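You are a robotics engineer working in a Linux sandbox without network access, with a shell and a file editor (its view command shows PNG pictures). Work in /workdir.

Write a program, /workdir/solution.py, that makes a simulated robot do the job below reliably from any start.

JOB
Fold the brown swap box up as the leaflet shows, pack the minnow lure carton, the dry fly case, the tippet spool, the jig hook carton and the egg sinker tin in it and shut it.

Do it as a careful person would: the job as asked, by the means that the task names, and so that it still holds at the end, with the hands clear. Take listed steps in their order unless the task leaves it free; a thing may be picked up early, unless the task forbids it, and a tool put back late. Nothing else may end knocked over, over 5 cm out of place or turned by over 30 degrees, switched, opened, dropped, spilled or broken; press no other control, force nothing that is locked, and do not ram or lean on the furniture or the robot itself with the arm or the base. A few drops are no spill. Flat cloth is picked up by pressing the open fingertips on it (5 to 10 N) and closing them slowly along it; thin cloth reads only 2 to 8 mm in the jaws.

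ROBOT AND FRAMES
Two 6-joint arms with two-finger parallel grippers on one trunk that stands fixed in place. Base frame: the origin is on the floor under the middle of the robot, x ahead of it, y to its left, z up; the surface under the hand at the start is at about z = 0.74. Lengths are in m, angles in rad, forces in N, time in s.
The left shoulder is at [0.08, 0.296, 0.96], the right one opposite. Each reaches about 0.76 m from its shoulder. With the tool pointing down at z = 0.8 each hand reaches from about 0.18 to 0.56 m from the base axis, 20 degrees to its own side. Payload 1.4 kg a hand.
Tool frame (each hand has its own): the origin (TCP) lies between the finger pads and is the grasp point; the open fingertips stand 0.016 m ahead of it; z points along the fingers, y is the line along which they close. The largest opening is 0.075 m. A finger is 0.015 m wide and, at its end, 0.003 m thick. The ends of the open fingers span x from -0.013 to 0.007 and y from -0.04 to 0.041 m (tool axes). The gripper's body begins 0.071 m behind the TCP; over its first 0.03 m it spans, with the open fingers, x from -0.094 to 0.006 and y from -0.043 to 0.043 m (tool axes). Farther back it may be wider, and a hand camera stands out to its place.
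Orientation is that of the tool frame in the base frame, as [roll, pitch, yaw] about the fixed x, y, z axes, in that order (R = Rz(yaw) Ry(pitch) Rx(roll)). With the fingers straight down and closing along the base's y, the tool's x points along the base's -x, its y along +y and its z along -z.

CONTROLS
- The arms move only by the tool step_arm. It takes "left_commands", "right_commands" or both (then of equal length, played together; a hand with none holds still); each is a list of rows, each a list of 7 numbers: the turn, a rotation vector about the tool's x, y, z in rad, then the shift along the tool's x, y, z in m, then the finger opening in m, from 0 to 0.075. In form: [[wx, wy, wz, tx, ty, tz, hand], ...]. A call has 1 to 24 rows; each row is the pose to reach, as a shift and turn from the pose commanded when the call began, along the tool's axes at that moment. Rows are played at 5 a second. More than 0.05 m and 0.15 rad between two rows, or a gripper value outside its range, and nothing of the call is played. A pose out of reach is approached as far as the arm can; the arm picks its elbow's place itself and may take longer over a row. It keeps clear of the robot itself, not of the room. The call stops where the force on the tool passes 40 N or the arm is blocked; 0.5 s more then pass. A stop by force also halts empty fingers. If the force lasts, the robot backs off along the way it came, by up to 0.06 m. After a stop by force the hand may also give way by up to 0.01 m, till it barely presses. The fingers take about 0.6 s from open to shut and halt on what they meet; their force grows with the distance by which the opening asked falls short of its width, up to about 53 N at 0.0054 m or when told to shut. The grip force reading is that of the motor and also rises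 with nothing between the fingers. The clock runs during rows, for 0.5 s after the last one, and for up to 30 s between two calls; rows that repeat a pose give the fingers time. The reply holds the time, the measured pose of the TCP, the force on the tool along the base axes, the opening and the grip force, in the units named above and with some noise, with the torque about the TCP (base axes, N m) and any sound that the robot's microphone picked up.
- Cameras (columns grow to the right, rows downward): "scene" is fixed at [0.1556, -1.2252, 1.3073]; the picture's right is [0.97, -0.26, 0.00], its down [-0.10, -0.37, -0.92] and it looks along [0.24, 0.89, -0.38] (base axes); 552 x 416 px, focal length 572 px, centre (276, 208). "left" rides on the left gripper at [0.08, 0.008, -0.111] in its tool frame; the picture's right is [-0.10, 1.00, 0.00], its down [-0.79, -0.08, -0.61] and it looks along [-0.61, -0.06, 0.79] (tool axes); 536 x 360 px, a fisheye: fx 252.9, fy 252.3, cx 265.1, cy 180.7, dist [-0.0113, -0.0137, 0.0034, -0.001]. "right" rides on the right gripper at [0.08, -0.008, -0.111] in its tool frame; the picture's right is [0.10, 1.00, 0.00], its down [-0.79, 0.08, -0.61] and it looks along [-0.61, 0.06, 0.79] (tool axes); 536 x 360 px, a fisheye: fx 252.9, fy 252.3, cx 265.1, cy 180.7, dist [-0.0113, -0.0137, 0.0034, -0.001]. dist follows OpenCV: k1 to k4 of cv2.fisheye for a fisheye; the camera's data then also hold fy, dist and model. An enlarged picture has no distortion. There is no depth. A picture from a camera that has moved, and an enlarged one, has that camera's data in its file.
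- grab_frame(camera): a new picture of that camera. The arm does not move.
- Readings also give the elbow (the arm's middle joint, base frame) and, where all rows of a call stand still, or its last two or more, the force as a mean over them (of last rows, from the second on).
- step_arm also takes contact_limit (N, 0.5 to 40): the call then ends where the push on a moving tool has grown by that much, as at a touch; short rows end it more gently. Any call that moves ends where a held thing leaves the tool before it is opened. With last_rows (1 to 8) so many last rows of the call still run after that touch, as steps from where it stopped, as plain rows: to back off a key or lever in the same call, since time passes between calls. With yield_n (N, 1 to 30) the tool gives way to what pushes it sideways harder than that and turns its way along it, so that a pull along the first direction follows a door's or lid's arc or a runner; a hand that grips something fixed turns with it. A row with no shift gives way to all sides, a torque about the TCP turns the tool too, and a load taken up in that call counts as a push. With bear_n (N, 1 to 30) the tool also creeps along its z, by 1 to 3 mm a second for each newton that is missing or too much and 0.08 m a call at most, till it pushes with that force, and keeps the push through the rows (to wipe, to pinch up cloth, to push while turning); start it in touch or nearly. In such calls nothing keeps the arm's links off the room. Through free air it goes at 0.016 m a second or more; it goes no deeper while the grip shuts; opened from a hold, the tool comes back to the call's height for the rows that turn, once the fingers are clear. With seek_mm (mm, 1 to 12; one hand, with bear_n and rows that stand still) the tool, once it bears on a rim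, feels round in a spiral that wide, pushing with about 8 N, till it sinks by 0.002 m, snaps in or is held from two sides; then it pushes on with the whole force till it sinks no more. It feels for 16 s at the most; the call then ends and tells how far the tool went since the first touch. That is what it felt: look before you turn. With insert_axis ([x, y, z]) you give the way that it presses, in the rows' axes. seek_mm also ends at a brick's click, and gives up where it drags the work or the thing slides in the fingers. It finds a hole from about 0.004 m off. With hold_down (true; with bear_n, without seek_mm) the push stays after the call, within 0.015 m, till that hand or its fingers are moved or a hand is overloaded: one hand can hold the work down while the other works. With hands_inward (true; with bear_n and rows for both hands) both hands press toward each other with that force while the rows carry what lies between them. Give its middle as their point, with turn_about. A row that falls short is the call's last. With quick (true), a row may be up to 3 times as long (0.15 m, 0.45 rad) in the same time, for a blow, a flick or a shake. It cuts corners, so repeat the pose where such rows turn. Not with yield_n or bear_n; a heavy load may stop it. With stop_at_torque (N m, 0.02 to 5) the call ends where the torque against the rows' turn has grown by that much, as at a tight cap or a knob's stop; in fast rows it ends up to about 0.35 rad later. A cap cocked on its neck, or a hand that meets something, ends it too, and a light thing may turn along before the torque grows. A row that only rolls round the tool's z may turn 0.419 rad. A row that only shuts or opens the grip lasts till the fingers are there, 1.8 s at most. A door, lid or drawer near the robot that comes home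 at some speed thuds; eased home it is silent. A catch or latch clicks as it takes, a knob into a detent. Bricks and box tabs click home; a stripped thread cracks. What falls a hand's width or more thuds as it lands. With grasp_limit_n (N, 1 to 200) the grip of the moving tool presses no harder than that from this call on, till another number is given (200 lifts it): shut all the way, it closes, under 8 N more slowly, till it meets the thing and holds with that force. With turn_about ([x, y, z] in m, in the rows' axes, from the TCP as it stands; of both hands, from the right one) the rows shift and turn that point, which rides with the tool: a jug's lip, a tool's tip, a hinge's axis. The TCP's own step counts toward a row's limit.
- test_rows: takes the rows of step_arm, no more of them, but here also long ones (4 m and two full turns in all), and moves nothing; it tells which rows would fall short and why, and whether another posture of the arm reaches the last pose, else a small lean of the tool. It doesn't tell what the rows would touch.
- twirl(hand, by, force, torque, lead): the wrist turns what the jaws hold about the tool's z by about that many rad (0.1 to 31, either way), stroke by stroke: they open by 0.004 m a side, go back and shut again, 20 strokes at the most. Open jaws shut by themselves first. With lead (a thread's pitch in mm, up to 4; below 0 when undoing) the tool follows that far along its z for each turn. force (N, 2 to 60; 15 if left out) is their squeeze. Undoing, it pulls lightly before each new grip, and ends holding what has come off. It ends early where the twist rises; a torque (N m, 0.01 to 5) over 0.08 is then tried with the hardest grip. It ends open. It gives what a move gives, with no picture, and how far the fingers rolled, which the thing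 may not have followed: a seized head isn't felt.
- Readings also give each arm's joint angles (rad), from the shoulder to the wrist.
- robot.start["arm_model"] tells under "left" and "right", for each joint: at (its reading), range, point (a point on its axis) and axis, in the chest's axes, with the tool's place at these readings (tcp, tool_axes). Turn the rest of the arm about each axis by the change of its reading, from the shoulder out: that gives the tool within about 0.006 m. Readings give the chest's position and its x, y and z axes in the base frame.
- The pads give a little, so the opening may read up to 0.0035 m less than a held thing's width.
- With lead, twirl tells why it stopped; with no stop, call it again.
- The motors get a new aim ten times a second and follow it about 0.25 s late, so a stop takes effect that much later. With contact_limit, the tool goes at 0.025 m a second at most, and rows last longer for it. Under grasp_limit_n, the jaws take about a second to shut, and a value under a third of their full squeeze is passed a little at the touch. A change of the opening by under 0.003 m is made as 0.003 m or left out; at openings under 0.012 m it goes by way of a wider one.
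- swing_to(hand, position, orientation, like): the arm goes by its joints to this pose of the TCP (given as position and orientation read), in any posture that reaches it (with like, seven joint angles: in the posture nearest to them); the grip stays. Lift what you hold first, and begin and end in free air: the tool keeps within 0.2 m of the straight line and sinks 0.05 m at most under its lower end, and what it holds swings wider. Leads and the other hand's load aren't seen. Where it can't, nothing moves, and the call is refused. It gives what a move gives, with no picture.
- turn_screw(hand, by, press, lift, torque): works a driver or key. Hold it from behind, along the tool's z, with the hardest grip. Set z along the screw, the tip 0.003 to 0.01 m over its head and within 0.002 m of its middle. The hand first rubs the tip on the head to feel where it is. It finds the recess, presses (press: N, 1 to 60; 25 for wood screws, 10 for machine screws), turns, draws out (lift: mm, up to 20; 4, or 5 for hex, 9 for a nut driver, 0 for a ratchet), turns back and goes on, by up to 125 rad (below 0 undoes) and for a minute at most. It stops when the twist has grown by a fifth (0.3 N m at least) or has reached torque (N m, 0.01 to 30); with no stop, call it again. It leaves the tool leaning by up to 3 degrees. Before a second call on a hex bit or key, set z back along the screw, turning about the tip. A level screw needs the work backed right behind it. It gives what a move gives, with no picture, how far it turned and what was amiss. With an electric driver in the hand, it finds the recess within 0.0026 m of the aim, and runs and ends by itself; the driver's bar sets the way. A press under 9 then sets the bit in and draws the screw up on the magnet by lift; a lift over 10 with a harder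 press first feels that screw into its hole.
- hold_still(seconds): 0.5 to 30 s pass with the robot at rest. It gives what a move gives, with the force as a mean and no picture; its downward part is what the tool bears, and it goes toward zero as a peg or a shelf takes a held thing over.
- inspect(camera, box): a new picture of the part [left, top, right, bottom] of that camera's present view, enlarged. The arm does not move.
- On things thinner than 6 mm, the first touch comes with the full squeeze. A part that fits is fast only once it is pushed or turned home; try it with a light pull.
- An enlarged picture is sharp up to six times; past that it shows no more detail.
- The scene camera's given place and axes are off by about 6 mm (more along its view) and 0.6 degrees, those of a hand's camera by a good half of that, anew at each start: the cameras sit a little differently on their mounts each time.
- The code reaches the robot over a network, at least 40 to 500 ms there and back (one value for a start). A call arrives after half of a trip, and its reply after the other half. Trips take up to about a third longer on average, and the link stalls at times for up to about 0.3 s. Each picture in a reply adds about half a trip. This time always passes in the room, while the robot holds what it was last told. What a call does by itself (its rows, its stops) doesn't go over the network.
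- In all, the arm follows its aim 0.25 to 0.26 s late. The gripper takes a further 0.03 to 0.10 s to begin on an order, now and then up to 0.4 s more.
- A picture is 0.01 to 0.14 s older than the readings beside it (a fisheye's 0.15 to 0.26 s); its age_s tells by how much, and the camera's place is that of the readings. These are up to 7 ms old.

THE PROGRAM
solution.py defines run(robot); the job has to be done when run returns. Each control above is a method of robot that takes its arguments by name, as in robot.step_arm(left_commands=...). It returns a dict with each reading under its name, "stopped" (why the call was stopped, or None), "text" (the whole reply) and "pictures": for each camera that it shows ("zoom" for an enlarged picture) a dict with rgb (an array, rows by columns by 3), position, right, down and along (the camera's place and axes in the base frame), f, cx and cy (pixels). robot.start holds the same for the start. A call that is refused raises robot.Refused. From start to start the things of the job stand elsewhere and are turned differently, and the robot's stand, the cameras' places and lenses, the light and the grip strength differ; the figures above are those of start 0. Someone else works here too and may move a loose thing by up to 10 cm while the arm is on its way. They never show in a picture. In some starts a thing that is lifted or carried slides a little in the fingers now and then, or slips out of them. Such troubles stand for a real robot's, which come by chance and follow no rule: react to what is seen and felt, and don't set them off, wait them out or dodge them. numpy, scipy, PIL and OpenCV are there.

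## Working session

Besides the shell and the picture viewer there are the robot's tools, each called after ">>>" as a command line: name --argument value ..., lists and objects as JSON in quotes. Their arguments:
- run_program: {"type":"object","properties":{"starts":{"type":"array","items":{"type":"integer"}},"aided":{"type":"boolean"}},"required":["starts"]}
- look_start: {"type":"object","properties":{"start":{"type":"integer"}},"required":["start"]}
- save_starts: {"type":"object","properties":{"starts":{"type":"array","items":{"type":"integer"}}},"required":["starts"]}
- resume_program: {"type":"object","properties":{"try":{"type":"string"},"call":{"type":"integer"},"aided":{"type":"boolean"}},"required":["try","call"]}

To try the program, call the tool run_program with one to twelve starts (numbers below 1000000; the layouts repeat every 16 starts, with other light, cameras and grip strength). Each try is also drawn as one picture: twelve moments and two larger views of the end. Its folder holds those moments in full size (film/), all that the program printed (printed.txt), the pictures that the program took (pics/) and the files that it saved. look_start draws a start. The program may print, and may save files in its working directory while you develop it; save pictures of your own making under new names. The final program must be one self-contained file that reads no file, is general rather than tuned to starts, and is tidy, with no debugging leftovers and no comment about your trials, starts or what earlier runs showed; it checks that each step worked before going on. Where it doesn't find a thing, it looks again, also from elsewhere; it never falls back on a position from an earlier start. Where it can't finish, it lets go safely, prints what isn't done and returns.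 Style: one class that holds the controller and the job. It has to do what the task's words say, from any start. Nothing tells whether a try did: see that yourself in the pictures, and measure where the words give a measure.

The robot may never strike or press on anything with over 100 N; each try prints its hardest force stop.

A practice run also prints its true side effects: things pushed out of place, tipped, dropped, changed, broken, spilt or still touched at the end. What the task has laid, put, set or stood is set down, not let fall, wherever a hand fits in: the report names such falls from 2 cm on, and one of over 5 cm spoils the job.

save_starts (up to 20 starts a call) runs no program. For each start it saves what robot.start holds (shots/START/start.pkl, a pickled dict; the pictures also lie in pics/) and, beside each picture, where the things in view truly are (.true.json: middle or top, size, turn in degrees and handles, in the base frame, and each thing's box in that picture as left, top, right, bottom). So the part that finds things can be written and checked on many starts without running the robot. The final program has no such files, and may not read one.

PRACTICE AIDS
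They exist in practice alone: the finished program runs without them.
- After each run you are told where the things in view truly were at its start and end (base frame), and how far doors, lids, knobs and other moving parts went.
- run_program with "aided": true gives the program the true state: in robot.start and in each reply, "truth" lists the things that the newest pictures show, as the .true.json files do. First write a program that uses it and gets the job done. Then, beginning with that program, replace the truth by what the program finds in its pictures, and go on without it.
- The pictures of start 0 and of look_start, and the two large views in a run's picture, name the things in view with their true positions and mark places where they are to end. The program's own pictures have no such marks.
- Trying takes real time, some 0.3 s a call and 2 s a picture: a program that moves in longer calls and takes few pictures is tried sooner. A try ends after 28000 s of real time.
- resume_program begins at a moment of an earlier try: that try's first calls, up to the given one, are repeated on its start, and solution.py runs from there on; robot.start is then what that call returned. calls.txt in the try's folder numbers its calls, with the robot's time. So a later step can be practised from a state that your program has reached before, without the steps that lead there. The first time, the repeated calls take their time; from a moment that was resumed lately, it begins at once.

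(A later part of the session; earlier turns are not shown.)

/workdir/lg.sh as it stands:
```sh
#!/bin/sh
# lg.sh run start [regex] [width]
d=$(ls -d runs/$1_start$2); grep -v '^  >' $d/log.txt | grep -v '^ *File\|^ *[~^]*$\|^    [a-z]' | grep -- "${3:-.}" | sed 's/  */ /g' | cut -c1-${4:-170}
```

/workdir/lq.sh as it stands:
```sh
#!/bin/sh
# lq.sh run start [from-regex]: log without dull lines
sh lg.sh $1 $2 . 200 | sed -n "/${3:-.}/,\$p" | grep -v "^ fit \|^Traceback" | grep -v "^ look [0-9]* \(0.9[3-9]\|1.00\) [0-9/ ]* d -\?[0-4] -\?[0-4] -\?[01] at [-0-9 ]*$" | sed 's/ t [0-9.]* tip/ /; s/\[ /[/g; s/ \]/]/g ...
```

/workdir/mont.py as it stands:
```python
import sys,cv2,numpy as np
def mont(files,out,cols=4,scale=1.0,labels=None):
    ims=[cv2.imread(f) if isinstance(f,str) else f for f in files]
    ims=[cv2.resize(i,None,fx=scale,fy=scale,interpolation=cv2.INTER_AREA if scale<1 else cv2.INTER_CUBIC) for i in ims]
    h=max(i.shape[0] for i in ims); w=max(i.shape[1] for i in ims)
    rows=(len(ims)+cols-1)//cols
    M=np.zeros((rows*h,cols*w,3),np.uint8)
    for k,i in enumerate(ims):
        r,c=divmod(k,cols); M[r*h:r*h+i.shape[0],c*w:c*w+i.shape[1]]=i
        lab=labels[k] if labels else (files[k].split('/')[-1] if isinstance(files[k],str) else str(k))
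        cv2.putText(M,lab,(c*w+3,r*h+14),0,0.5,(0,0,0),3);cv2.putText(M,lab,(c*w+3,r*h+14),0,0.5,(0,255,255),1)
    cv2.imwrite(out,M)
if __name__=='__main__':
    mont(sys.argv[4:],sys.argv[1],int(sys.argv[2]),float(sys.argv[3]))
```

```bash
cd /workdir && sh lq.sh 053 7 "===== fold_back" | cut -c1-170 | head -40; echo ------; sh lq.sh 053 8 "===== fold_back" | cut -c1-170 | head -40
```

```text
===== fold_back
 look 0458 0.88 329/389 306/336 d 1 -1 -0 at 394 -192 -2 
 remark arrange 0.011 [0.394 -0.192 -1.573]
 look 0466 0.90 264/302 112/116 d 1 -3 -0 at 395 -194 -2 
# 470 arc right  [2. -266.6 85.1] miss [2. -2.1 2.7] [0. -0.8 -0.3] F [0.2 -3.5 -1.8] gap 0.0 grip 39.5
# 473 up right  [-1.7 -65.5 191.5] miss [-1.5 3.4 0.4] [0.5 0.3 0.3] F [2.4 -3.6 -0.2] gap 0.0 grip 39.2
 look 0477 0.87 lead 57 d -3 10 -1 at 393 -184 -2 back 41/? lid 2/3
 remark arrange 0.007 [0.403 -0.216 -20.]
 look 0485 0.92 323/349 278/307 d -1 -6 0 at 402 -222 -20 
 look 0490 0.90 316/364 293/315 d -1 -0 0 at 401 -222 -19 
# 498 raised right  [5.3 -75.3 58.8] miss [1.4 -11.8 -1.2] [-1.4 -0.8 -1.2] F [0.4 -13.7 0.5] gap 0.07 grip 0.1
# 500 stood right  [5.1 -75.2 59.] miss [1.3 -11.6 -1.] [-1.3 -0.8 -1.2] F [-0.8 -9.2 1.9] gap 0.07 grip 0.1
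 look 0510 0.92 lead 68 d -0 -1 0 at 401 -223 -19 back 43/44 lid 4/3
MARK fold_back 511 876.5 real 1025 cpu 28
===== fold_wings
 look 0516 0.90 345/373 347/394 d 1 3 -0 at 401 -220 -19 
 remark arrange 0.013 [0.404 -0.183 -60.]
 look 0526 0.88 212/230 178/213 d -1 -2 -0 at 404 -186 -60 
# 528 gripped right  [117. -196.1 114.1] miss [-0.1 1.4 -0.6] [0. -0.1 0.3] F [-1.9 4.7 -1.] gap 0.002 grip 52.4
# 531 twisted right  [78.2 -187.4 123.7] miss [1.1 1.6 1.6] [1.2 -0.6 -1.1] F [2.7 -0.2 0.7] gap 0.002 grip 52.0
 remark arrange -0.026 [0.41 -0.203 -70.]
 look 0536 0.92 234/253 d -1 3 0 at 409 -200 -70 
 remark TROUBLE the right hand has no room to work
# 542 TEXT ['heard: thud']
 look 0545 0.01 3/437 d 0 0 0 at 409 -200 -70 
 look 0545 0.06 10/417 span 110 d 0 0 0 at 409 -200 -70 
 look 0546 0.02 10/410 d 0 0 0 at 409 -200 -70 
 look 0546 0.05 17/438 span 110 d 0 0 0 at 409 -200 -70 
 look 0547 0.06 28/443 d 0 0 0 at 409 -200 -70 
 look 0547 0.08 35/415 span 110 d 0 0 0 at 409 -200 -70 
 remark TROUBLE the box is not to be made out
 look 0548 0.06 24/403 d 0 0 0 at 409 -200 -70 
 look 0548 0.06 11/404 span 110 d 0 0 0 at 409 -200 -70 
 look 0549 0.04 18/437 d 0 0 0 at 409 -200 -70 
 look 0549 0.04 26/448 span 110 d 0 0 0 at 409 -200 -70 
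 look 0550 0.06 30/463 d 0 0 0 at 409 -200 -70 
 look 0550 0.09 8/512 span 110 d 0 0 0 at 409 -200 -70 
 remark TROUBLE the box is not to be made out
GAVE UP
------
===== fold_back
 look 0477 0.85 341/432 278/299 d 0 1 -0 at 384 -166 -0 
 remark arrange 0.015 [0.41 -0.185 0.]
 look 0489 0.84 310/406 315/335 d -0 1 -0 at 410 -184 -0 
 remark arrange 0.012 [0.41 -0.185 0.]
# 506 arc right  [4. -271.9 84.8] miss [4. -7.4 2.4] [-0.9 -1.7 -0.6] F [2.4 -6.4 -2.3] gap 0.0 grip 41.8
# 509 up right  [-0.3 -66.5 191.1] miss [-0.3 2.4 0.] [0.4 0.2 0.6] F [3.1 -3.7 0.4] gap 0.0 grip 42.0
 look 0513 0.76 lead 12 d -0 14 0 at 410 -173 0 back 41/? lid 2/40
 remark arrange 0.011 [0.41 -0.21 -20.]
 look 0521 0.78 279/349 210/280 d -3 -9 -1 at 407 -219 -21 
 look 0526 0.84 132/154 247/299 d 0 -3 0 at 407 -222 -21 back 39/10 lid 4/39
# 534 raised right  [-3.9 -58.1 58.7] miss [-1.3 7.4 -1.2] [-0.6 -0.1 1.3] F [1.2 -2.9 0.5] gap 0.0698 grip 0.1
# 536 stood right  [-3.7 -58.5 58.7] miss [-1.3 7. -1.2] [-0.6 -0.1 1.2] F [1.6 -2. -1.7] gap 0.0698 grip 0.0
 look 0546 0.86 lead 40 d -11 -23 3 at 395 -245 -18 back 34/11 lid 10/38
MARK fold_back 547 1009.6 real 1176 cpu 32
===== fold_wings
 look 0552 0.79 283/350 262/336 d -0 2 -0 at 395 -244 -18 lid 11/38
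 remark arrange 0.013 [0.41 -0.2 -60.]
 look 0559 0.85 267/315 d 1 3 0 at 411 -197 -60 back 33/11
 look 0563 0.88 0/0 211/240 d -4 -4 -0 at 407 -201 -60 
# 565 gripped right  [116.1 -205.1 104.8] miss [-4.2 0.1 -3.9] [-1. 0.9 0.5] F [-0.1 -3.8 -0.1] gap 0.0023 grip 54.8
# 568 twisted right  [77. -199.6 112.9] miss [-5.8 -0.9 -3.2] [-0.2 1.4 -0.9] F [3.3 -0.8 0.5] gap 0.002 grip 55.1
 remark arrange -0.018 [0.46 -0.177 -50.]
 look 0573 0.76 297/391 d -2 4 -1 at 458 -172 -51 back 30/11
 remark TROUBLE the right hand has no room to work
 look 0578 0.76 343/453 d 1 -0 1 at 459 -173 -50 back 30/10 lid 10/34
 look 0582 0.72 340/443 262/396 d 0 -0 -1 at 459 -173 -51 
 remark arrange -0.029 [0.41 -0.195 -70.]
 look 0588 0.70 310/440 d 4 0 1 at 414 -194 -69 back 28/10
 remark TROUBLE the right hand has no room to work
 look 0597 0.07 34/481 d 0 0 0 at 414 -194 -69 back 28/10 lid 12/37
 look 0597 0.23 97/414 span 110 d 0 0 0 at 414 -194 -69 back 28/10 lid 12/37
 look 0598 0.12 54/462 d 0 0 0 at 414 -194 -69 back 28/10
 look 0598 0.19 98/448 span 110 d 0 0 0 at 414 -194 -69 back 28/10
 look 0599 0.20 88/436 d 0 0 0 at 414 -194 -69 back 28/10
 look 0599 0.20 87/439 span 110 d 0 0 0 at 414 -194 -69 back 28/10
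 remark TROUBLE the box is not to be made out
GAVE UP
```

```bash
cd /workdir && grep "bearF\|bearN" runs/053_start8/log.txt | cut -c1-230 | head -14; sed -n 114,150p src/a_geo.py; sed -n '536,543p' runs/053_start7/calls.txt | cut -c1-160; ls runs/053_start8/ | grep "^[so]_05[0-4]"| tr '\n' ' '
```

```text
  look 0273 0.91 lead 31  d -0 1 0 at 403 -241 0 bearN 87/87
  look 0313 0.87 lead 25  d -1 -1 -0 at 393 -241 0 bearF 84/81
    squeeze front 91 inner 108 fearF 90 sideF 88 bearN 86 fearN 90 sideN 90 top 72 ([0.39, -0.167, 0.741], 179.0, 0)
    squeeze front 91 inner 102 fearF 90 sideF 89 bearN 86 fearN 90 sideN 90 top 78 ([0.39, -0.167, 0.741], 179.0, 0)
    squeeze front 91 inner 100 fearF 90 sideF 89 bearN 86 fearN 90 sideN 90 top 80 ([0.39, -0.167, 0.741], 179.0, 0)
    raised back 12 front 89 inner 96 bearF 81 sideF 89 lid 40 bearN 86 sideN 91 top 83 ([0.411, -0.217, 0.798], 162.0, 41)
    stood back 12 front 89 inner 96 bearF 81 sideF 89 lid 40 bearN 86 sideN 90 top 83 ([0.411, -0.217, 0.798], 162.0, 41)
    twisted front 90 inner 97 wingF 148 lid 33 flap -4 bearN 86 fearN 90 sideN 90 top 83 ([0.416, -0.195, 0.742], 120.0, 1)
def blank_panels():
    """The blank lying flat, in the box frame: +y is the front wall, -y the lid, N and F the near and far side."""
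    panels = {}

    def add(name, parent, pivot, axis, outline):
        panels[name] = SimpleNamespace(parent=parent, pivot=vec(*pivot, 1.5) / 1000, axis=vec(*axis),
                                       outline=np.array(outline, float) / 1000)

    def both(*half):
        return list(half) + [(-x, y) for x, y in half[::-1]]

    add("base", None, (0, 0), (1, 0, 0), both((101.5, -81.5), (101.5, -79), (101.5, 78), (101.5, 81.5)))
    add("front", "base", (0, 81.5), (1, 0, 0), both((101.5, 81.5), (102.5, 88), (102.5, 124.3), (98.7, 124.3)))
    add("top", "front", (0, 124.3), (1, 0, 0), both((98.7, 124.3), (98.7, 131.2)))
    add("inner", "top", (0, 131.2), (1, 0, 0),
        both((98.7, 131.2), (95.8, 173), (73, 173), (71, 176), (41, 176), (39, 173)))
    add("back", "base", (0, -81.5), (-1, 0, 0), both((97.3, -125), (101.5, -125), (101.5, -81.5)))
    add("lid", "back", (0, -125), (-1, 0, 0),
        both((91.8, -278.5), (97.3, -278.5), (97.3, -270), (97.3, -130), (97.3, -125)))
    add("flap", "lid", (0, -278.5), (-1, 0, 0), both((80.7, -311.6), (91.8, -278.5)))
    for s, k in ((1, "F"), (-1, "N")):
        def own(*points):
            return [(s * x, y) for x, y in points][::s]

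        add("side" + k, "base", (s * 101.5, 0), (0, -s, 0),
            own((101.5, -79), (104.8, -79), (142.6, -79), (144.5, -79), (144.5, 78), (142.6, 78), (104.8, 78),
                (101.5, 78)))
        add("fear" + k, "side" + k, (s * 124, 78), (1, 0, 0),
            own((104.8, 78), (142.6, 78), (142.6, 114.7), (132.5, 134.7), (104.8, 134.7)))
        add("bear" + k, "side" + k, (s * 124, -79), (-1, 0, 0),
            own((104.8, -128.3), (132.5, -128.3), (142.6, -108.3), (142.6, -79), (104.8, -79)))
        add("wing" + k, "lid", (s * 97.3, -200), (0, -s, 0),
            own((97.3, -270), (132, -257), (132, -168.5), (125, -154.5), (117.3, -143.5), (108.7, -134.2),
                (97.3, -130)))
    return panels


536 942.1 s inspect
537 944.2 s step_arm
538 945.2 s step_arm
539 946.8 s step_arm
540 952.1 s step_arm
541 952.9 s step_arm
542 953.9 s step_arm
543 955.0 s step_arm
o_0503_right.jpg o_0503_scene.jpg o_0513_right.jpg o_0513_scene.jpg o_0521_left.jpg o_0521_scene.jpg o_0526_left.jpg o_0526_scene.jpg o_0546_left.jpg o_0546_right.jpg o_0546_scene.jpg s_0535_raised.jpg s_0537_stood.jpg 
```

```bash
cd /workdir && sh lq.sh 053 14 "===== fold_ears" | cut -c1-150 | head -24; sh lq.sh 053 14 . | grep -c .; grep "MARK\|TROUBLE" runs/053_start14/log.txt
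```

```text
===== fold_ears
 look 0500 0.78 246/333 194/230 d -1 0 0 at 372 -297 3 
 look 0512 0.82 250/308 177/210 d 2 3 1 at 400 -298 2 
 look 0518 0.88 305/364 291/317 d 2 1 0 at 402 -297 2 
# 521 STOP stopped in row 7 (left hand): the arm was blocked (hand on something outside); the command
 remark sync left True
 remark sync right True
 look 0527 0.85 252/282 230/288 d -1 -3 -0 at 401 -300 2 
# 531 ear right  [-89.2 -50.9 20.1] miss [-10.3 6. -1.8] [1.4 1.9 -0.1] F [1.4 -1.9 -2.2] gap 0.0 grip 42.2
 look 0535 0.89 lead 19 d 39 29 -1 at 440 -272 0 bearN 1/2
 look 0541 0.86 275/331 211/236 d -0 0 0 at 439 -271 0 
 look 0554 0.77 241/339 200/232 d 6 3 -1 at 407 -296 -0 
# 563 STOP stopped in row 7 (left hand): the arm was blocked (hand on something outside); the command
 remark sync left True
 remark sync right True
 look 0569 0.82 276/329 231/289 d 1 -0 0 at 407 -296 -0 
# 573 ear right  [-90.2 -51.7 18.9] miss [-10.9 5.5 -3.1] [1.4 2.1 0.1] F [2.1 -1.9 -2.] gap 0.0 grip 41.7
 look 0577 0.89 lead 22 d 38 24 0 at 446 -272 0 bearN 1/2
 look 0583 0.86 270/332 218/237 d 0 2 -0 at 446 -270 -0 
 look 0596 0.81 260/339 201/230 d 5 3 -1 at 409 -295 -1 
 look 0602 0.90 341/394 227/237 d -0 0 0 at 409 -295 -1 
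# 605 STOP stopped in row 7 (left hand): the arm was blocked (hand on something outside); the command
 remark sync left True
 remark sync right True
193
MARK find 1 1.0 real 1 cpu 1
  remark TROUBLE a side does not stay up
MARK fold_sides 494 793.1 real 761 cpu 20
  remark TROUBLE an ear does not stay in
  remark TROUBLE an ear does not stay in
  remark TROUBLE an ear does not stay in
```

```bash
cd /workdir && python3 mont.py v/a.jpg 2 0.8 runs/053_start8/s_0535_raised.jpg runs/053_start15/s_067*_over.jpg runs/053_start15/s_068*_bent.jpg runs/053_start15/s_068*_tucked.jpg; sh lq.sh 053 14 . | sed -n '1,/MARK fold_sides/p' | grep -v "^ spot" | cut -c1-140 | head -60; python3 rc.py 053 14 519 526 left
```

```text
===== find
MARK find 1 1.0 real 1 cpu 1
===== fold_sides
# 37 pinch right  [-111.9 -57.5 7.3] miss [-4.1 -2.5 -2.1] [-0.4 1.6 -1.4] F [-2.7 -0.8 28.7] gap 0.0619 grip 15.5
 look 0043 1.00 lead 60 d -1 0 0 at 460 -294 -0 sideN 11/12
# 56 pinch right  [-107.3 -57.2 9.7] miss [-2.1 -2.2 -1.3] [-0. 0.7 -0.7] F [-0.9 -1. 26.3] gap 0.0595 grip 11.2
 look 0062 1.00 lead inf d -1 0 0 at 459 -294 -0 sideN 23/23
 look 0081 1.00 185/185 123/123 d 11 -2 0 at 377 -298 0 
# 132 pinch right  [107.1 -54.4 6.5] miss [-0.7 0.6 -2.9] [-0.4 0.4 0.1] F [2.4 0. 25.2] gap 0.0605 grip 15.1
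 look 0138 1.00 lead 27 d 1 -0 -0 at 378 -296 0 sideF 10/11
# 152 pinch right  [102.2 -53.7 7.9] miss [-3. 1.3 -3.4] [0.1 0.4 0.] F [1.9 1. 23.6] gap 0.0588 grip 9.6
 look 0158 1.00 lead 20 d 1 0 -0 at 378 -296 0 sideF 22/23
# 194 overfold right  [72.2 -57.7 20.6] miss [-4.3 -2.5 -5.5] [-1. 1. 0.5] F [8.3 0.6 7.3] gap 0.0 grip 42.0
 look 0198 0.87 lead 27 d -1 0 -0 at 380 -298 -0 sideF 84/87
 look 0218 0.97 231/244 161/161 d 5 -1 -1 at 408 -298 -1 
# 227 STOP stopped in row 7 (left hand): the arm was blocked (hand on something outside); the command
 remark sync left True
 remark sync right True
# 256 overfold right  [-30.4 -71.3 26.5] miss [44.5 -16.9 1.4] [-4.6 -9.2 1.2] F [-1.8 0.3 1.5] gap 0.0 grip 39.5
 look 0260 0.92 lead 32 d 21 0 2 at 430 -301 1 sideN 23/22
 look 0278 0.97 228/241 163/163 d 6 -3 0 at 408 -300 0 
# 287 STOP stopped in row 7 (left hand): the arm was blocked (hand on something outside); the command
 remark sync left True
 remark sync right True
 look 0293 0.91 227/243 164/189 d -1 -2 -0 at 407 -300 1 
# 301 half right  [-122.2 -61.4 14.6] miss [25.4 -6.1 3.4] [-0.8 -5.2 0.5] F [0.6 -2.1 -2.2] gap 0.0 grip 42.7
 look 0309 0.90 lead 8 d 23 -1 1 at 430 -301 2 sideN 22/23
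 look 0327 0.97 235/246 165/165 d 7 -1 1 at 407 -297 2 
# 336 STOP stopped in row 7 (left hand): the arm was blocked (hand on something outside); the command
 remark sync left True
 remark sync right True
 look 0342 0.91 231/244 166/192 d 3 -2 -0 at 408 -301 1 
# 348 half right  [-120.2 -62.6 19.4] miss [24.5 -7. 3.9] [-0.8 -5.6 0.6] F [-1.6 -1. -2.6] gap 0.0 grip 41.3
 look 0355 0.93 lead 30 d 21 2 2 at 429 -299 3 sideN 23/23
 look 0373 0.98 235/242 169/170 d 6 -0 2 at 405 -297 3 
# 382 STOP stopped in row 7 (left hand): the arm was blocked (hand on something outside); the command
 remark sync left True
 remark sync right True
 look 0388 0.92 236/244 163/190 d 1 -1 -0 at 405 -298 3 
# 395 half right  [-122.8 -61.2 15.2] miss [24.8 -5.1 3.6] [-0.8 -5.4 0.7] F [-1.3 -0.5 -2.3] gap 0.0 grip 42.0
 look 0402 0.92 lead 23 d 23 -1 -0 at 428 -299 3 sideN 23/23
 look 0420 0.99 237/243 167/167 d 5 -0 2 at 406 -297 2 
 look 0433 0.92 234/239 156/187 d -0 -4 -1 at 407 -300 2 
# 454 overfold right  [-75.4 -55.2 21.3] miss [-0.3 -0.2 -3.7] [-0.1 0.1 -0.2] F [-10.2 0.8 10.5] gap 0.0 grip 42.4
 look 0458 0.87 lead 43 d 1 1 1 at 407 -299 3 sideN 84/84
 remark TROUBLE a side does not stay up
 look 0464 0.91 314/345 d 1 -2 -0 at 409 -301 3 
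 look 0480 0.92 301/327 209/229 d 6 -2 2 at 373 -297 3 
MARK fold_sides 494 793.1 real 761 cpu 20
519 tip [ 402.9 -248.3   15. ] cmd- [  0.   6. -13.] z [ 0.28 -0.54 -0.8 ] yz -25.1 dq [ -3.  34. -34.  33.   8.  -6.] F [ 2.9 -4.7  1.1] ff [0. 0. 0.] gap 0.0
520 tip [ 400.7 -248.7    3.4] cmd- [ -9.   7. -21.] z [ 0.27 -0.53 -0.8 ] yz -25.0 dq [ 4. 31.  2. 15. -3.  5.] F [-4.1  8.3  3.9] ff [ 0.  0. -1.] gap 0.0
521 tip [ 406.1 -256.    12.3] cmd- [-110.  179. -183.] z [ 0.28 -0.56 -0.78] yz -26.7 dq [  7. 243. 137. 363.  98. -45.] F [-5.5  9.   2.1] ff [  0.   0. -28.] gap 0.0
522 tip [ 405.3 -253.2    7.2] cmd- [-109.  177. -178.] z [ 0.27 -0.55 -0.79] yz -26.4 dq [  9. 236. 137. 357. 100. -45.] F [-3.8  4.6  0.7] ff [  0.   0. -28.] gap 0.0
523 tip [ 403.7 -254.2    6.9] cmd- [0. 0. 0.] z [ 0.27 -0.55 -0.79] yz -26.3 dq [0. 0. 0. 0. 0. 0.] F [ 0.5 -0.5  0.7] ff [0. 0. 0.] gap 0.0
524 tip [ 403.7 -254.2    6.9] cmd- [0. 0. 0.] z [ 0.27 -0.55 -0.79] yz -26.3 dq [0. 0. 0. 0. 0. 0.] F [ 0.7 -0.9 -1. ] ff [0. 0. 0.] gap 0.0
526 tip [ 403.7 -254.2    6.9] cmd- [0. 0. 0.] z [ 0.27 -0.55 -0.79] yz -26.3 dq [0. 0. 0. 0. 0. 0.] F [ 1.1 -1.3 -0.1] ff [0. 0. 0.] gap 0.0
```

View /workdir/v/a.jpg

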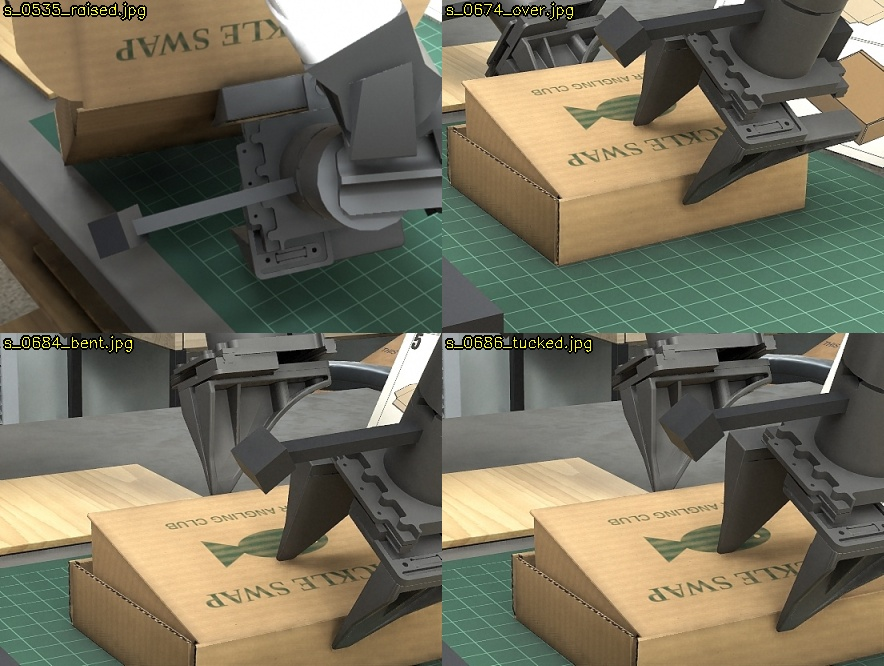

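```bash
cd /workdir && python3 rc.py 053 14 170 430 left | grep "\-28" | awk '{k=int($1/30); if(!(k in s)){s[k]=1; print}}' | cut -c1-170; grep -h "blocked" runs/053_start14/log.txt | head -1; grep -h "blocked" runs/053_start14/printed.txt | head -1; python3 rc.py 053 15 668 690 | cut -c1-175; grep "raised\|over \|bent\|tucked" runs/053_start15/log.txt | grep -v "^#" | cut -c1-200 | tail -9; grep "raised\|over \|bent\|tucked" runs/049_start15/log.txt | cut -c1-200
```

```text
170 tip [ 372.5 -235.9  -12.2] cmd- [ -86.  154. -147.] z [ 0.19 -0.5  -0.85] yz -12.4 dq [  2. 210. 137. 259.  69. -20.] F [ 1.8 -1.9 29. ] ff [  0.   0. -28.] gap 0.0
180 tip [ 372.5 -235.9  -12.2] cmd- [ -86.  154. -147.] z [ 0.19 -0.5  -0.85] yz -12.4 dq [  2. 210. 137. 259.  69. -20.] F [ 0.6 -1.5 29.3] ff [  0.   0. -28.] gap 0.0
227 tip [ 406.3 -249.7    2.9] cmd- [-113.  191. -183.] z [ 0.31 -0.59 -0.74] yz -36.0 dq [ -2. 250.  89. 455. 120. -74.] F [-9.7 13.1  8.7] ff [  0.   0. -28.] gap 0.0
287 tip [ 405.3 -253.5    5.3] cmd- [-110.  188. -183.] z [ 0.33 -0.58 -0.75] yz -35.8 dq [ -6. 246.  97. 438. 108. -63.] F [-7.1 11.1  4.9] ff [  0.   0. -28.] gap 0.0
336 tip [ 400.3 -252.5    5.6] cmd- [-109.  189. -183.] z [ 0.33 -0.58 -0.75] yz -35.4 dq [ -7. 253.  84. 444. 101. -65.] F [-8.9 11.5  4.5] ff [  0.   0. -28.] gap 0.0
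382 tip [ 404.4 -252.5   12. ] cmd- [-108.  176. -183.] z [ 0.28 -0.55 -0.78] yz -26.2 dq [  7. 266.  93. 382.  95. -49.] F [-7.   8.8  2.8] ff [  0.   0. -28.] gap 0.0
429 tip [ 397.3 -237.9  -14.1] cmd- [ -99.  162. -157.] z [ 0.25 -0.49 -0.84] yz -22.8 dq [  3. 214. 138. 299.  81. -38.] F [-2.5  4.  27.9] ff [  0.   0. -28.] gap 0.0
# 227 STOP stopped in row 7 (left hand): the arm was blocked (hand on something outside); the command
668 tip [ 411.  -317.9   50.2] cmd- [4. 1. 6.] z [-0.01  0.85 -0.53] yz 58.1 dq [  4. -23.  11. -14. -11.   9.] F [ 3.9 -3.3 -1.1] ff [0. 0. 0.] gap 0.0202
669 tip [ 415.  -281.8   50.7] cmd- [3. 2. 5.] z [ 0.01  0.85 -0.53] yz 58.0 dq [  7. -16.   1.  -2.  -7.   2.] F [ 6.  -4.7 -2. ] ff [0. 0. 0.] gap 0.0202
670 tip [ 414.2 -174.9   54.8] cmd- [1. 8. 3.] z [ 0.    0.84 -0.54] yz 57.3 dq [ 22. -12.   7. -21.  -5.  14.] F [-2.1 -3.2  0.4] ff [ 0.   2.3 -1.9] gap 0.0698
672 tip [ 414.2 -157.5   42.6] cmd- [2. 5. 3.] z [-0.01  0.5  -0.86] yz 30.2 dq [ 14. -13.   0.  -9.   9.  13.] F [-1.2 -1.8  0.2] ff [ 0.   3.4 -4.3] gap 0.0698
673 tip [ 414.3 -158.8   42. ] cmd- [ 2. -3.  0.] z [-0.01  0.5  -0.87] yz 29.9 dq [  6. -12.   2.  -3.  37.   4.] F [ 0.3  0.  -0.3] ff [ 0.   1.4 -4.3] gap 0.0702
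675 tip [ 414.3 -158.8   42. ] cmd- [ 2. -3.  0.] z [-0.01  0.5  -0.87] yz 29.9 dq [  6. -12.   2.  -3.  37.   4.] F [-0.7 -0.3 -0.6] ff [ 0.   1.4 -4.3] gap 0.0702
676 tip [ 414.3 -158.8   42. ] cmd- [ 2. -3.  0.] z [-0.01  0.5  -0.87] yz 29.9 dq [  6. -12.   2.  -3.  37.   4.] F [0.3 0.1 0.3] ff [ 0.   1.4 -4.3] gap 0.0702
677 tip [ 414.3 -158.8   42. ] cmd- [ 2. -3.  0.] z [-0.01  0.5  -0.87] yz 29.9 dq [  6. -12.   2.  -3.  37.   4.] F [ 0.2 -0.1 -0.3] ff [ 0.   1.4 -4.3] gap 0.0702
678 tip [ 414.3 -158.8   42. ] cmd- [ 2. -3.  0.] z [-0.01  0.5  -0.87] yz 29.9 dq [  6. -12.   2.  -3.  37.   4.] F [ 0.8 -1.4  0.1] ff [ 0.   1.4 -4.3] gap 0.0702
679 tip [ 414.3 -158.8   42. ] cmd- [ 2. -3.  0.] z [-0.01  0.5  -0.87] yz 29.9 dq [  6. -12.   2.  -3.  37.   4.] F [-0.1  0.1 -0.4] ff [ 0.   1.4 -4.3] gap 0.0702
680 tip [ 414.3 -158.8   42. ] cmd- [ 2. -3.  0.] z [-0.01  0.5  -0.87] yz 29.9 dq [  6. -12.   2.  -3.  37.   4.] F [-0.4 -0.4 -1.1] ff [ 0.   1.4 -4.3] gap 0.0702
681 tip [ 414.3 -158.8   42. ] cmd- [ 2. -3.  0.] z [-0.01  0.5  -0.87] yz 29.9 dq [  6. -12.   2.  -3.  37.   4.] F [-0.1 -0.4 -0.4] ff [ 0.   1.4 -4.3] gap 0.0702
682 tip [ 414.3 -158.8   42. ] cmd- [ 2. -3.  0.] z [-0.01  0.5  -0.87] yz 29.9 dq [  6. -12.   2.  -3.  37.   4.] F [ 0.   0.3 -0.1] ff [ 0.   1.4 -4.3] gap 0.0702
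683 tip [ 414.6 -155.6   43.7] cmd- [-0. 40. 20.] z [-0.01  0.5  -0.87] yz 30.0 dq [  46.  -11.   -5.  -37. -139.   39.] F [ 1.  -9.9  0. ] ff [ 0.1 11.9 -4.3] gap 0.0706
685 tip [ 415.1 -155.2   45.9] cmd- [ 3. 45. 12.] z [-0.    0.4  -0.92] yz 23.4 dq [  60.    3.  -13.  -59. -112.   56.] F [ -2.4 -12.3   3. ] ff [ 0.1 11.2 -4.4] gap 0.0702
687 tip [ 415.1 -157.5   39.2] cmd- [ -6.  -8. -18.] z [-0.01  0.33 -0.94] yz 19.5 dq [  6.  33.  12. -14.  54.   6.] F [-2.2 -1.6  4.8] ff [ 0.   0.8 -6.5] gap 0.0702
688 tip [ 415.4 -157.    39.7] cmd- [-4. -4. -9.] z [-0.01  0.36 -0.93] yz 20.9 dq [ -4.  12.  21. -23.   9.  -5.] F [-0.9  0.4  3.1] ff [ 0.   0.3 -2. ] gap 0.0702
689 tip [ 416.  -157.    40.3] cmd- [ -4.  -4. -10.] z [-0.01  0.36 -0.93] yz 20.9 dq [ -4.  14.  21. -22.   9.  -4.] F [0.7 0.1 2.8] ff [ 0.   0.3 -2. ] gap 0.0702
690 tip [ 416.  -157.2   40.4] cmd- [-2. -1. -5.] z [-0.01  0.36 -0.93] yz 21.3 dq [ -2.   5.  14. -15.   1.   0.] F [5.  0.9 2.1] ff [0. 0. 0.] gap 0.0702
    raised back 40 front 90 inner 96 bearF 84 sideF 89 lid 12 bearN 87 sideN 91 top 83 ([0.412, -0.073, 0.787], 177.0, 34)
    raised back 91 front 89 inner 95 bearF 90 wingF 89 lid 37 bearN 90 wingN 88 top 84 ([0.421, -0.104, 0.741], -179.0, 0)
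    over back 90 front 89 inner 95 bearF 90 lid 75 flap 69 bearN 90 wingN 88 top 84 ([0.421, -0.104, 0.741], -179.0, 0)
    bent back 86 front 89 inner 95 bearF 89 lid 80 flap 78 bearN 89 wingN 88 top 84 ([0.422, -0.104, 0.741], -179.0, 0)
    tucked back 86 front 89 inner 95 bearF 89 lid 81 flap 80 bearN 89 wingN 88 top 84 ([0.422, -0.105, 0.741], -179.0, 0)
    raised back 84 front 89 inner 95 bearF 89 lid 56 flap 56 bearN 89 wingN 88 top 84 ([0.424, -0.103, 0.741], -179.0, 0)
    over back 90 front 89 inner 95 bearF 90 lid 78 flap 56 bearN 90 wingN 88 top 84 ([0.424, -0.104, 0.741], -179.0, 0)
    bent back 83 bearF 89 wingF 89 lid 68 flap 56 bearN 89 wingN 88 sideN 91 top 84 ([0.421, -0.063, 0.741], -179.0, 0)
    tucked back 85 inner 95 bearF 89 wingF 89 lid 79 flap 56 bearN 89 wingN 88 top 84 ([0.421, -0.063, 0.741], -179.0, 0)
# 616 raised right t 1180.7 tip [ -4.  -62.9  62. ] miss [-3.9  1.7  2.1] [ 2.8  0.8 -0.2] F [ 4.2 -5.4 -0.8] gap 0.0706 grip 1.1
    raised back 91 front 90 inner 97 bearF 90 lid 34 bearN 90 fearN 90 wingN 89 top 82 ([0.417, -0.087, 0.741], -179.0, 0)
# 618 over right t 1184.2 tip [ -4.  -49.4  47.2] miss [-3.9  3.4 -0.8] [2.  1.1 0.2] F [ 0.2 -3.  -0.8] gap 0.0706 grip 0.0
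    over back 91 front 90 inner 96 bearF 90 lid 70 flap 65 bearN 90 fearN 90 top 82 ([0.417, -0.087, 0.741], -179.0, 0)
# 629 bent left t 1197.1 tip [ 3.2 59.5 78.3] miss [ 3.2 -6.5  7. ] [-1.5 -0.6  0.2] F [-0.4 15.   2.1] gap 0.0 grip 38.8
    bent back 85 front 89 inner 96 bearF 89 lid 76 flap 122 bearN 89 fearN 90 top 82 ([0.419, -0.084, 0.741], -180.0, 0)
# 631 tucked left t 1199.4 tip [ 3.  62.1 52.4] miss [ 2.9 -9.5  4.5] [-2.2 -0.7 -0.4] F [-3.3 12.3  3.7] gap 0.0 grip 38.9
    tucked back 87 front 89 inner 96 bearF 89 lid 89 flap 114 bearN 89 fearN 90 top 82 ([0.419, -0.085, 0.75], -180.0, 6)
```

```bash
cd /workdir && python3 rc.py 053 7 533 541 left | cut -c1-170; python3 rc.py 053 8 586 593 left | cut -c1-170; python3 rc.py 053 15 466 473 right | cut -c1-170; grep -h "look.*lead.*ear" runs/05[23]_start*/log.txt | grep -o "[bf]ear[NF] [0-9]*/[0-9?]*" | sort | tr '\n' ';'; echo; grep -h " ear " runs/053_start{8,7,15}/log.txt | sed 's/  */ /g; s/ t [0-9.]* tip/ /' | cut -c1-120
```

```text
533 tip [444.  -98.1  10.5] cmd- [-55.  62. -77.] z [ 0.2  -0.35 -0.91] yz -0.5 dq [ -4. 120.  64. 118.  16. -11.] F [-1.2  0.9 18.8] ff [  0.   0. -18.] gap 0.0086
534 tip [443.8 -98.3  10.5] cmd- [-55.  62. -77.] z [ 0.2  -0.35 -0.91] yz -0.5 dq [ -4. 120.  64. 118.  17. -11.] F [-1.5  0.9 16.6] ff [  0.   0. -18.] gap 0.0086
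535 tip [ 464.2 -123.3   10.5] cmd- [-52.  61. -87.] z [ 0.13 -0.38 -0.92] yz -0.3 dq [ -6. 127.  69. 104.  17. -10.] F [ 1.2 -2.6 17.7] ff [  0.   0. -18.] gap 0.0086
537 tip [ 467.3 -126.1   15.5] cmd- [-0.  2. -4.] z [ 0.14 -0.39 -0.91] yz -0.1 dq [ -4.  13. -13.  10. -10. -10.] F [ 7.9 -7.6  0. ] ff [0. 0. 0.] gap 0.0086
538 tip [ 469.1 -130.2   17.6] cmd- [ 2. -6. 10.] z [ 0.15 -0.41 -0.9 ] yz 0.2 dq [  4. -15.  -4.  -5.  -6.  -7.] F [-1.3  2.  -0.7] ff [0. 0. 0.] gap 0.0297
539 tip [429.9 -87.2  13.9] cmd- [ 4. -1.  8.] z [-0.   -0.24 -0.97] yz -5.2 dq [ -2.  -4. -25.  14.   4.   0.] F [-7.2  6.7 -1.6] ff [0. 0. 0.] gap 0.0297
540 tip [298.4 401.8 240.7] cmd- [-5. -1.  1.] z [-0.01  0.01 -1.  ] yz 0.7 dq [ -7. -15.  14.   5.  -6.   4.] F [3.6 1.3 0.3] ff [0. 0. 0.] gap 0.0086
541 tip [299.9 401.8 239.8] cmd- [ 0. -2.  0.] z [-0.    0.01 -1.  ] yz 0.5 dq [ -5. -14.  11. -10. -17.  -3.] F [ 3.5 -0.3  0.6] ff [0. 0. 0.] gap 0.0086
586 tip [484.4 -81.3  12. ] cmd- [-62.  56. -90.] z [ 0.26 -0.32 -0.91] yz -0.4 dq [ -3. 141.  61. 111.  -5. -12.] F [-5.4  2.6 19.7] ff [  0.   0. -18.] gap 0.0086
587 tip [ 465.  -117.7   12.5] cmd- [-60.  55. -89.] z [ 0.14 -0.39 -0.91] yz -0.4 dq [  7. 134.  63. 114.   4. -14.] F [-4.4  6.  17.2] ff [  0.   0. -18.] gap 0.0086
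589 tip [ 468.8 -121.5   17.8] cmd- [-9.  0. -7.] z [ 0.15 -0.4  -0.9 ] yz 0.2 dq [  7.   5.  14.   5. -12.  -9.] F [ 5.2 -2.9  1.8] ff [0. 0. 0.] gap 0.0086
590 tip [ 468.2 -118.    15.3] cmd- [ 0. -5.  7.] z [ 0.16 -0.38 -0.91] yz 1.0 dq [  4. -20.  17. -17.  -6.  -4.] F [-3.9  2.3 -1. ] ff [0. 0. 0.] gap 0.0296
591 tip [449.2 -96.7  36.9] cmd- [-3.  1. -4.] z [ 0.06 -0.31 -0.95] yz -2.9 dq [ -3.  11.  -9.  12. -15.  -4.] F [ 4.5 -4.5 -0.4] ff [0. 0. 0.] gap 0.0296
592 tip [291.3 401.5 243.8] cmd- [ 2. -0. -1.] z [-0.01  0.03 -1.  ] yz 1.6 dq [ -7.  11.  -7.   2. -14.   0.] F [3.3 1.3 1.1] ff [0. 0. 0.] gap 0.009
593 tip [297.3 400.7 242. ] cmd- [ 8.  0. -5.] z [-0.01  0.01 -1.  ] yz 0.7 dq [ -7.  22.  -8. -20. -26. -14.] F [-5.3 -2.4 -4.1] ff [0. 0. 0.] gap 0.009
466 tip [ 299.5 -447.8  239.4] cmd- [-1. -4. -1.] z [-0.  0. -1.] yz 0.2 dq [ -9.  18. -16.  10.   9.   1.] F [-3.5  2.4 -2. ] ff [0. 0. 0.] gap 0.0
468 tip [ 297.1 -107.4  244.1] cmd- [-118.   99.  -55.] z [ 0.42 -0.34 -0.84] yz -32.5 dq [ 555.  100.  154. -186.  158.  149.] F [-0.7 -1.6 -0.8] ff [0. 0. 0.] gap 0.051
470 tip [ 296.9 -107.8  244.2] cmd- [-118.   99.  -55.] z [ 0.42 -0.34 -0.84] yz -32.5 dq [ 555.  100.  154. -188.  158.  149.] F [ 0.1 -0.3  0.9] ff [0. 0. 0.] gap 0.051
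471 tip [ 296.5 -107.   243.9] cmd- [0. 0. 0.] z [ 0.42 -0.34 -0.84] yz -32.5 dq [0. 0. 0. 0. 0. 0.] F [-0.1  0.5  0.5] ff [0. 0. 0.] gap 0.0518
472 tip [177.8 -10.4 173. ] cmd- [ 1.  0. -3.] z [ 0.66 -0.11 -0.75] yz -41.7 dq [ 1. 10.  5. -8.  8.  4.] F [-0.6  0.3  2.4] ff [0. 0. 0.] gap 0.0518
bearF 84/81;bearF 84/81;bearF 85/84;bearN 1/1;bearN 1/2;bearN 1/2;bearN 10/9;bearN 11/9;bearN 2/2;bearN 8/8;bearN 8/8;bearN 8/8;bearN 85/85;bearN 87/87;bearN 88/87;bearN 9/8;bearN 9/8;bearN 9/8;bearN 9/8;bearN 9/8;bearN 9/8;fearF 79/85;fearF 85/87;fearF 85/87;fearN 81/84;fearN 84/87;fearN 86/87;
# 269 ear right  [-88. -58.3 22.3] miss [-6.5 3.6 0.4] [ 0.9 1.1 -0. ] F [ 2.8 -2.8 -2. ] gap 0.0 grip 42.1
# 309 ear right  [ 82.4 -62.9 20.1] miss [ 1.9 0.3 -1.4] [ 0.2 -0.7 0. ] F [ 4.6 -1.4 -1.4] gap 0.0 grip 42.0
# 334 ear left  [82.6 54.4 26.4] miss [ 1.4 -0.1 2. ] [ 0. -0.4 0.3] F [-5.4 5.3 2.1] gap 0.0 grip 42.4
# 355 ear left  [-89.5 61.9 25.1] miss [-3.4 2.4 0.7] [0.3 0.7 0.1] F [-3.7 5.6 0.4] gap 0.0 grip 42.4
# 251 ear right  [-89.6 -56.1 20.9] miss [-6.1 2.9 -2.2] [ 0.2 1.1 -0. ] F [ 2.8 -3.2 -2.2] gap 0.0 grip 39.1
# 293 ear right  [ 82.1 -60.2 21.5] miss [ 1.8 3.1 -0. ] [ 0.7 -0.2 0.2] F [ 2.9 -2.6 -0.7] gap 0.0 grip 39.8
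# 318 ear left  [84.6 52.8 27.9] miss [ 2.8 -2.2 3.7] [-0.5 -0.7 0.1] F [-4.2 4.1 1.4] gap 0.0 grip 40.7
# 367 ear left  [-89.1 59. 25.2] miss [-2.6 -0.2 0.2] [ 0.1 0.6 -0. ] F [-1.4 4.3 1.2] gap 0.0 grip 39.7
# 235 ear right  [-88.5 -61.4 20.9] miss [-5.4 0.8 -0.6] [ 0.4 0.9 -0.1] F [-2.8 -2.7 1. ] gap 0.0 grip 39.8
# 247 ear right  [ 83.9 -62. 21.8] miss [1.5 0.1 0.5] [ 0.1 -0.6 0. ] F [ 2.2 -0.9 -1.7] gap 0.0 grip 39.4
# 270 ear left  [86.8 60.2 26.1] miss [2.9 0.7 1.9] [-0.2 -0.7 0.3] F [-5.6 3.5 0.5] gap 0.0 grip 39.2
# 291 ear left  [-89.8 61.1 24.2] miss [-4.2 1.7 -0.1] [0.3 1.1 0. ] F [-3.2 3.6 0.7] gap 0.0 grip 38.9
```

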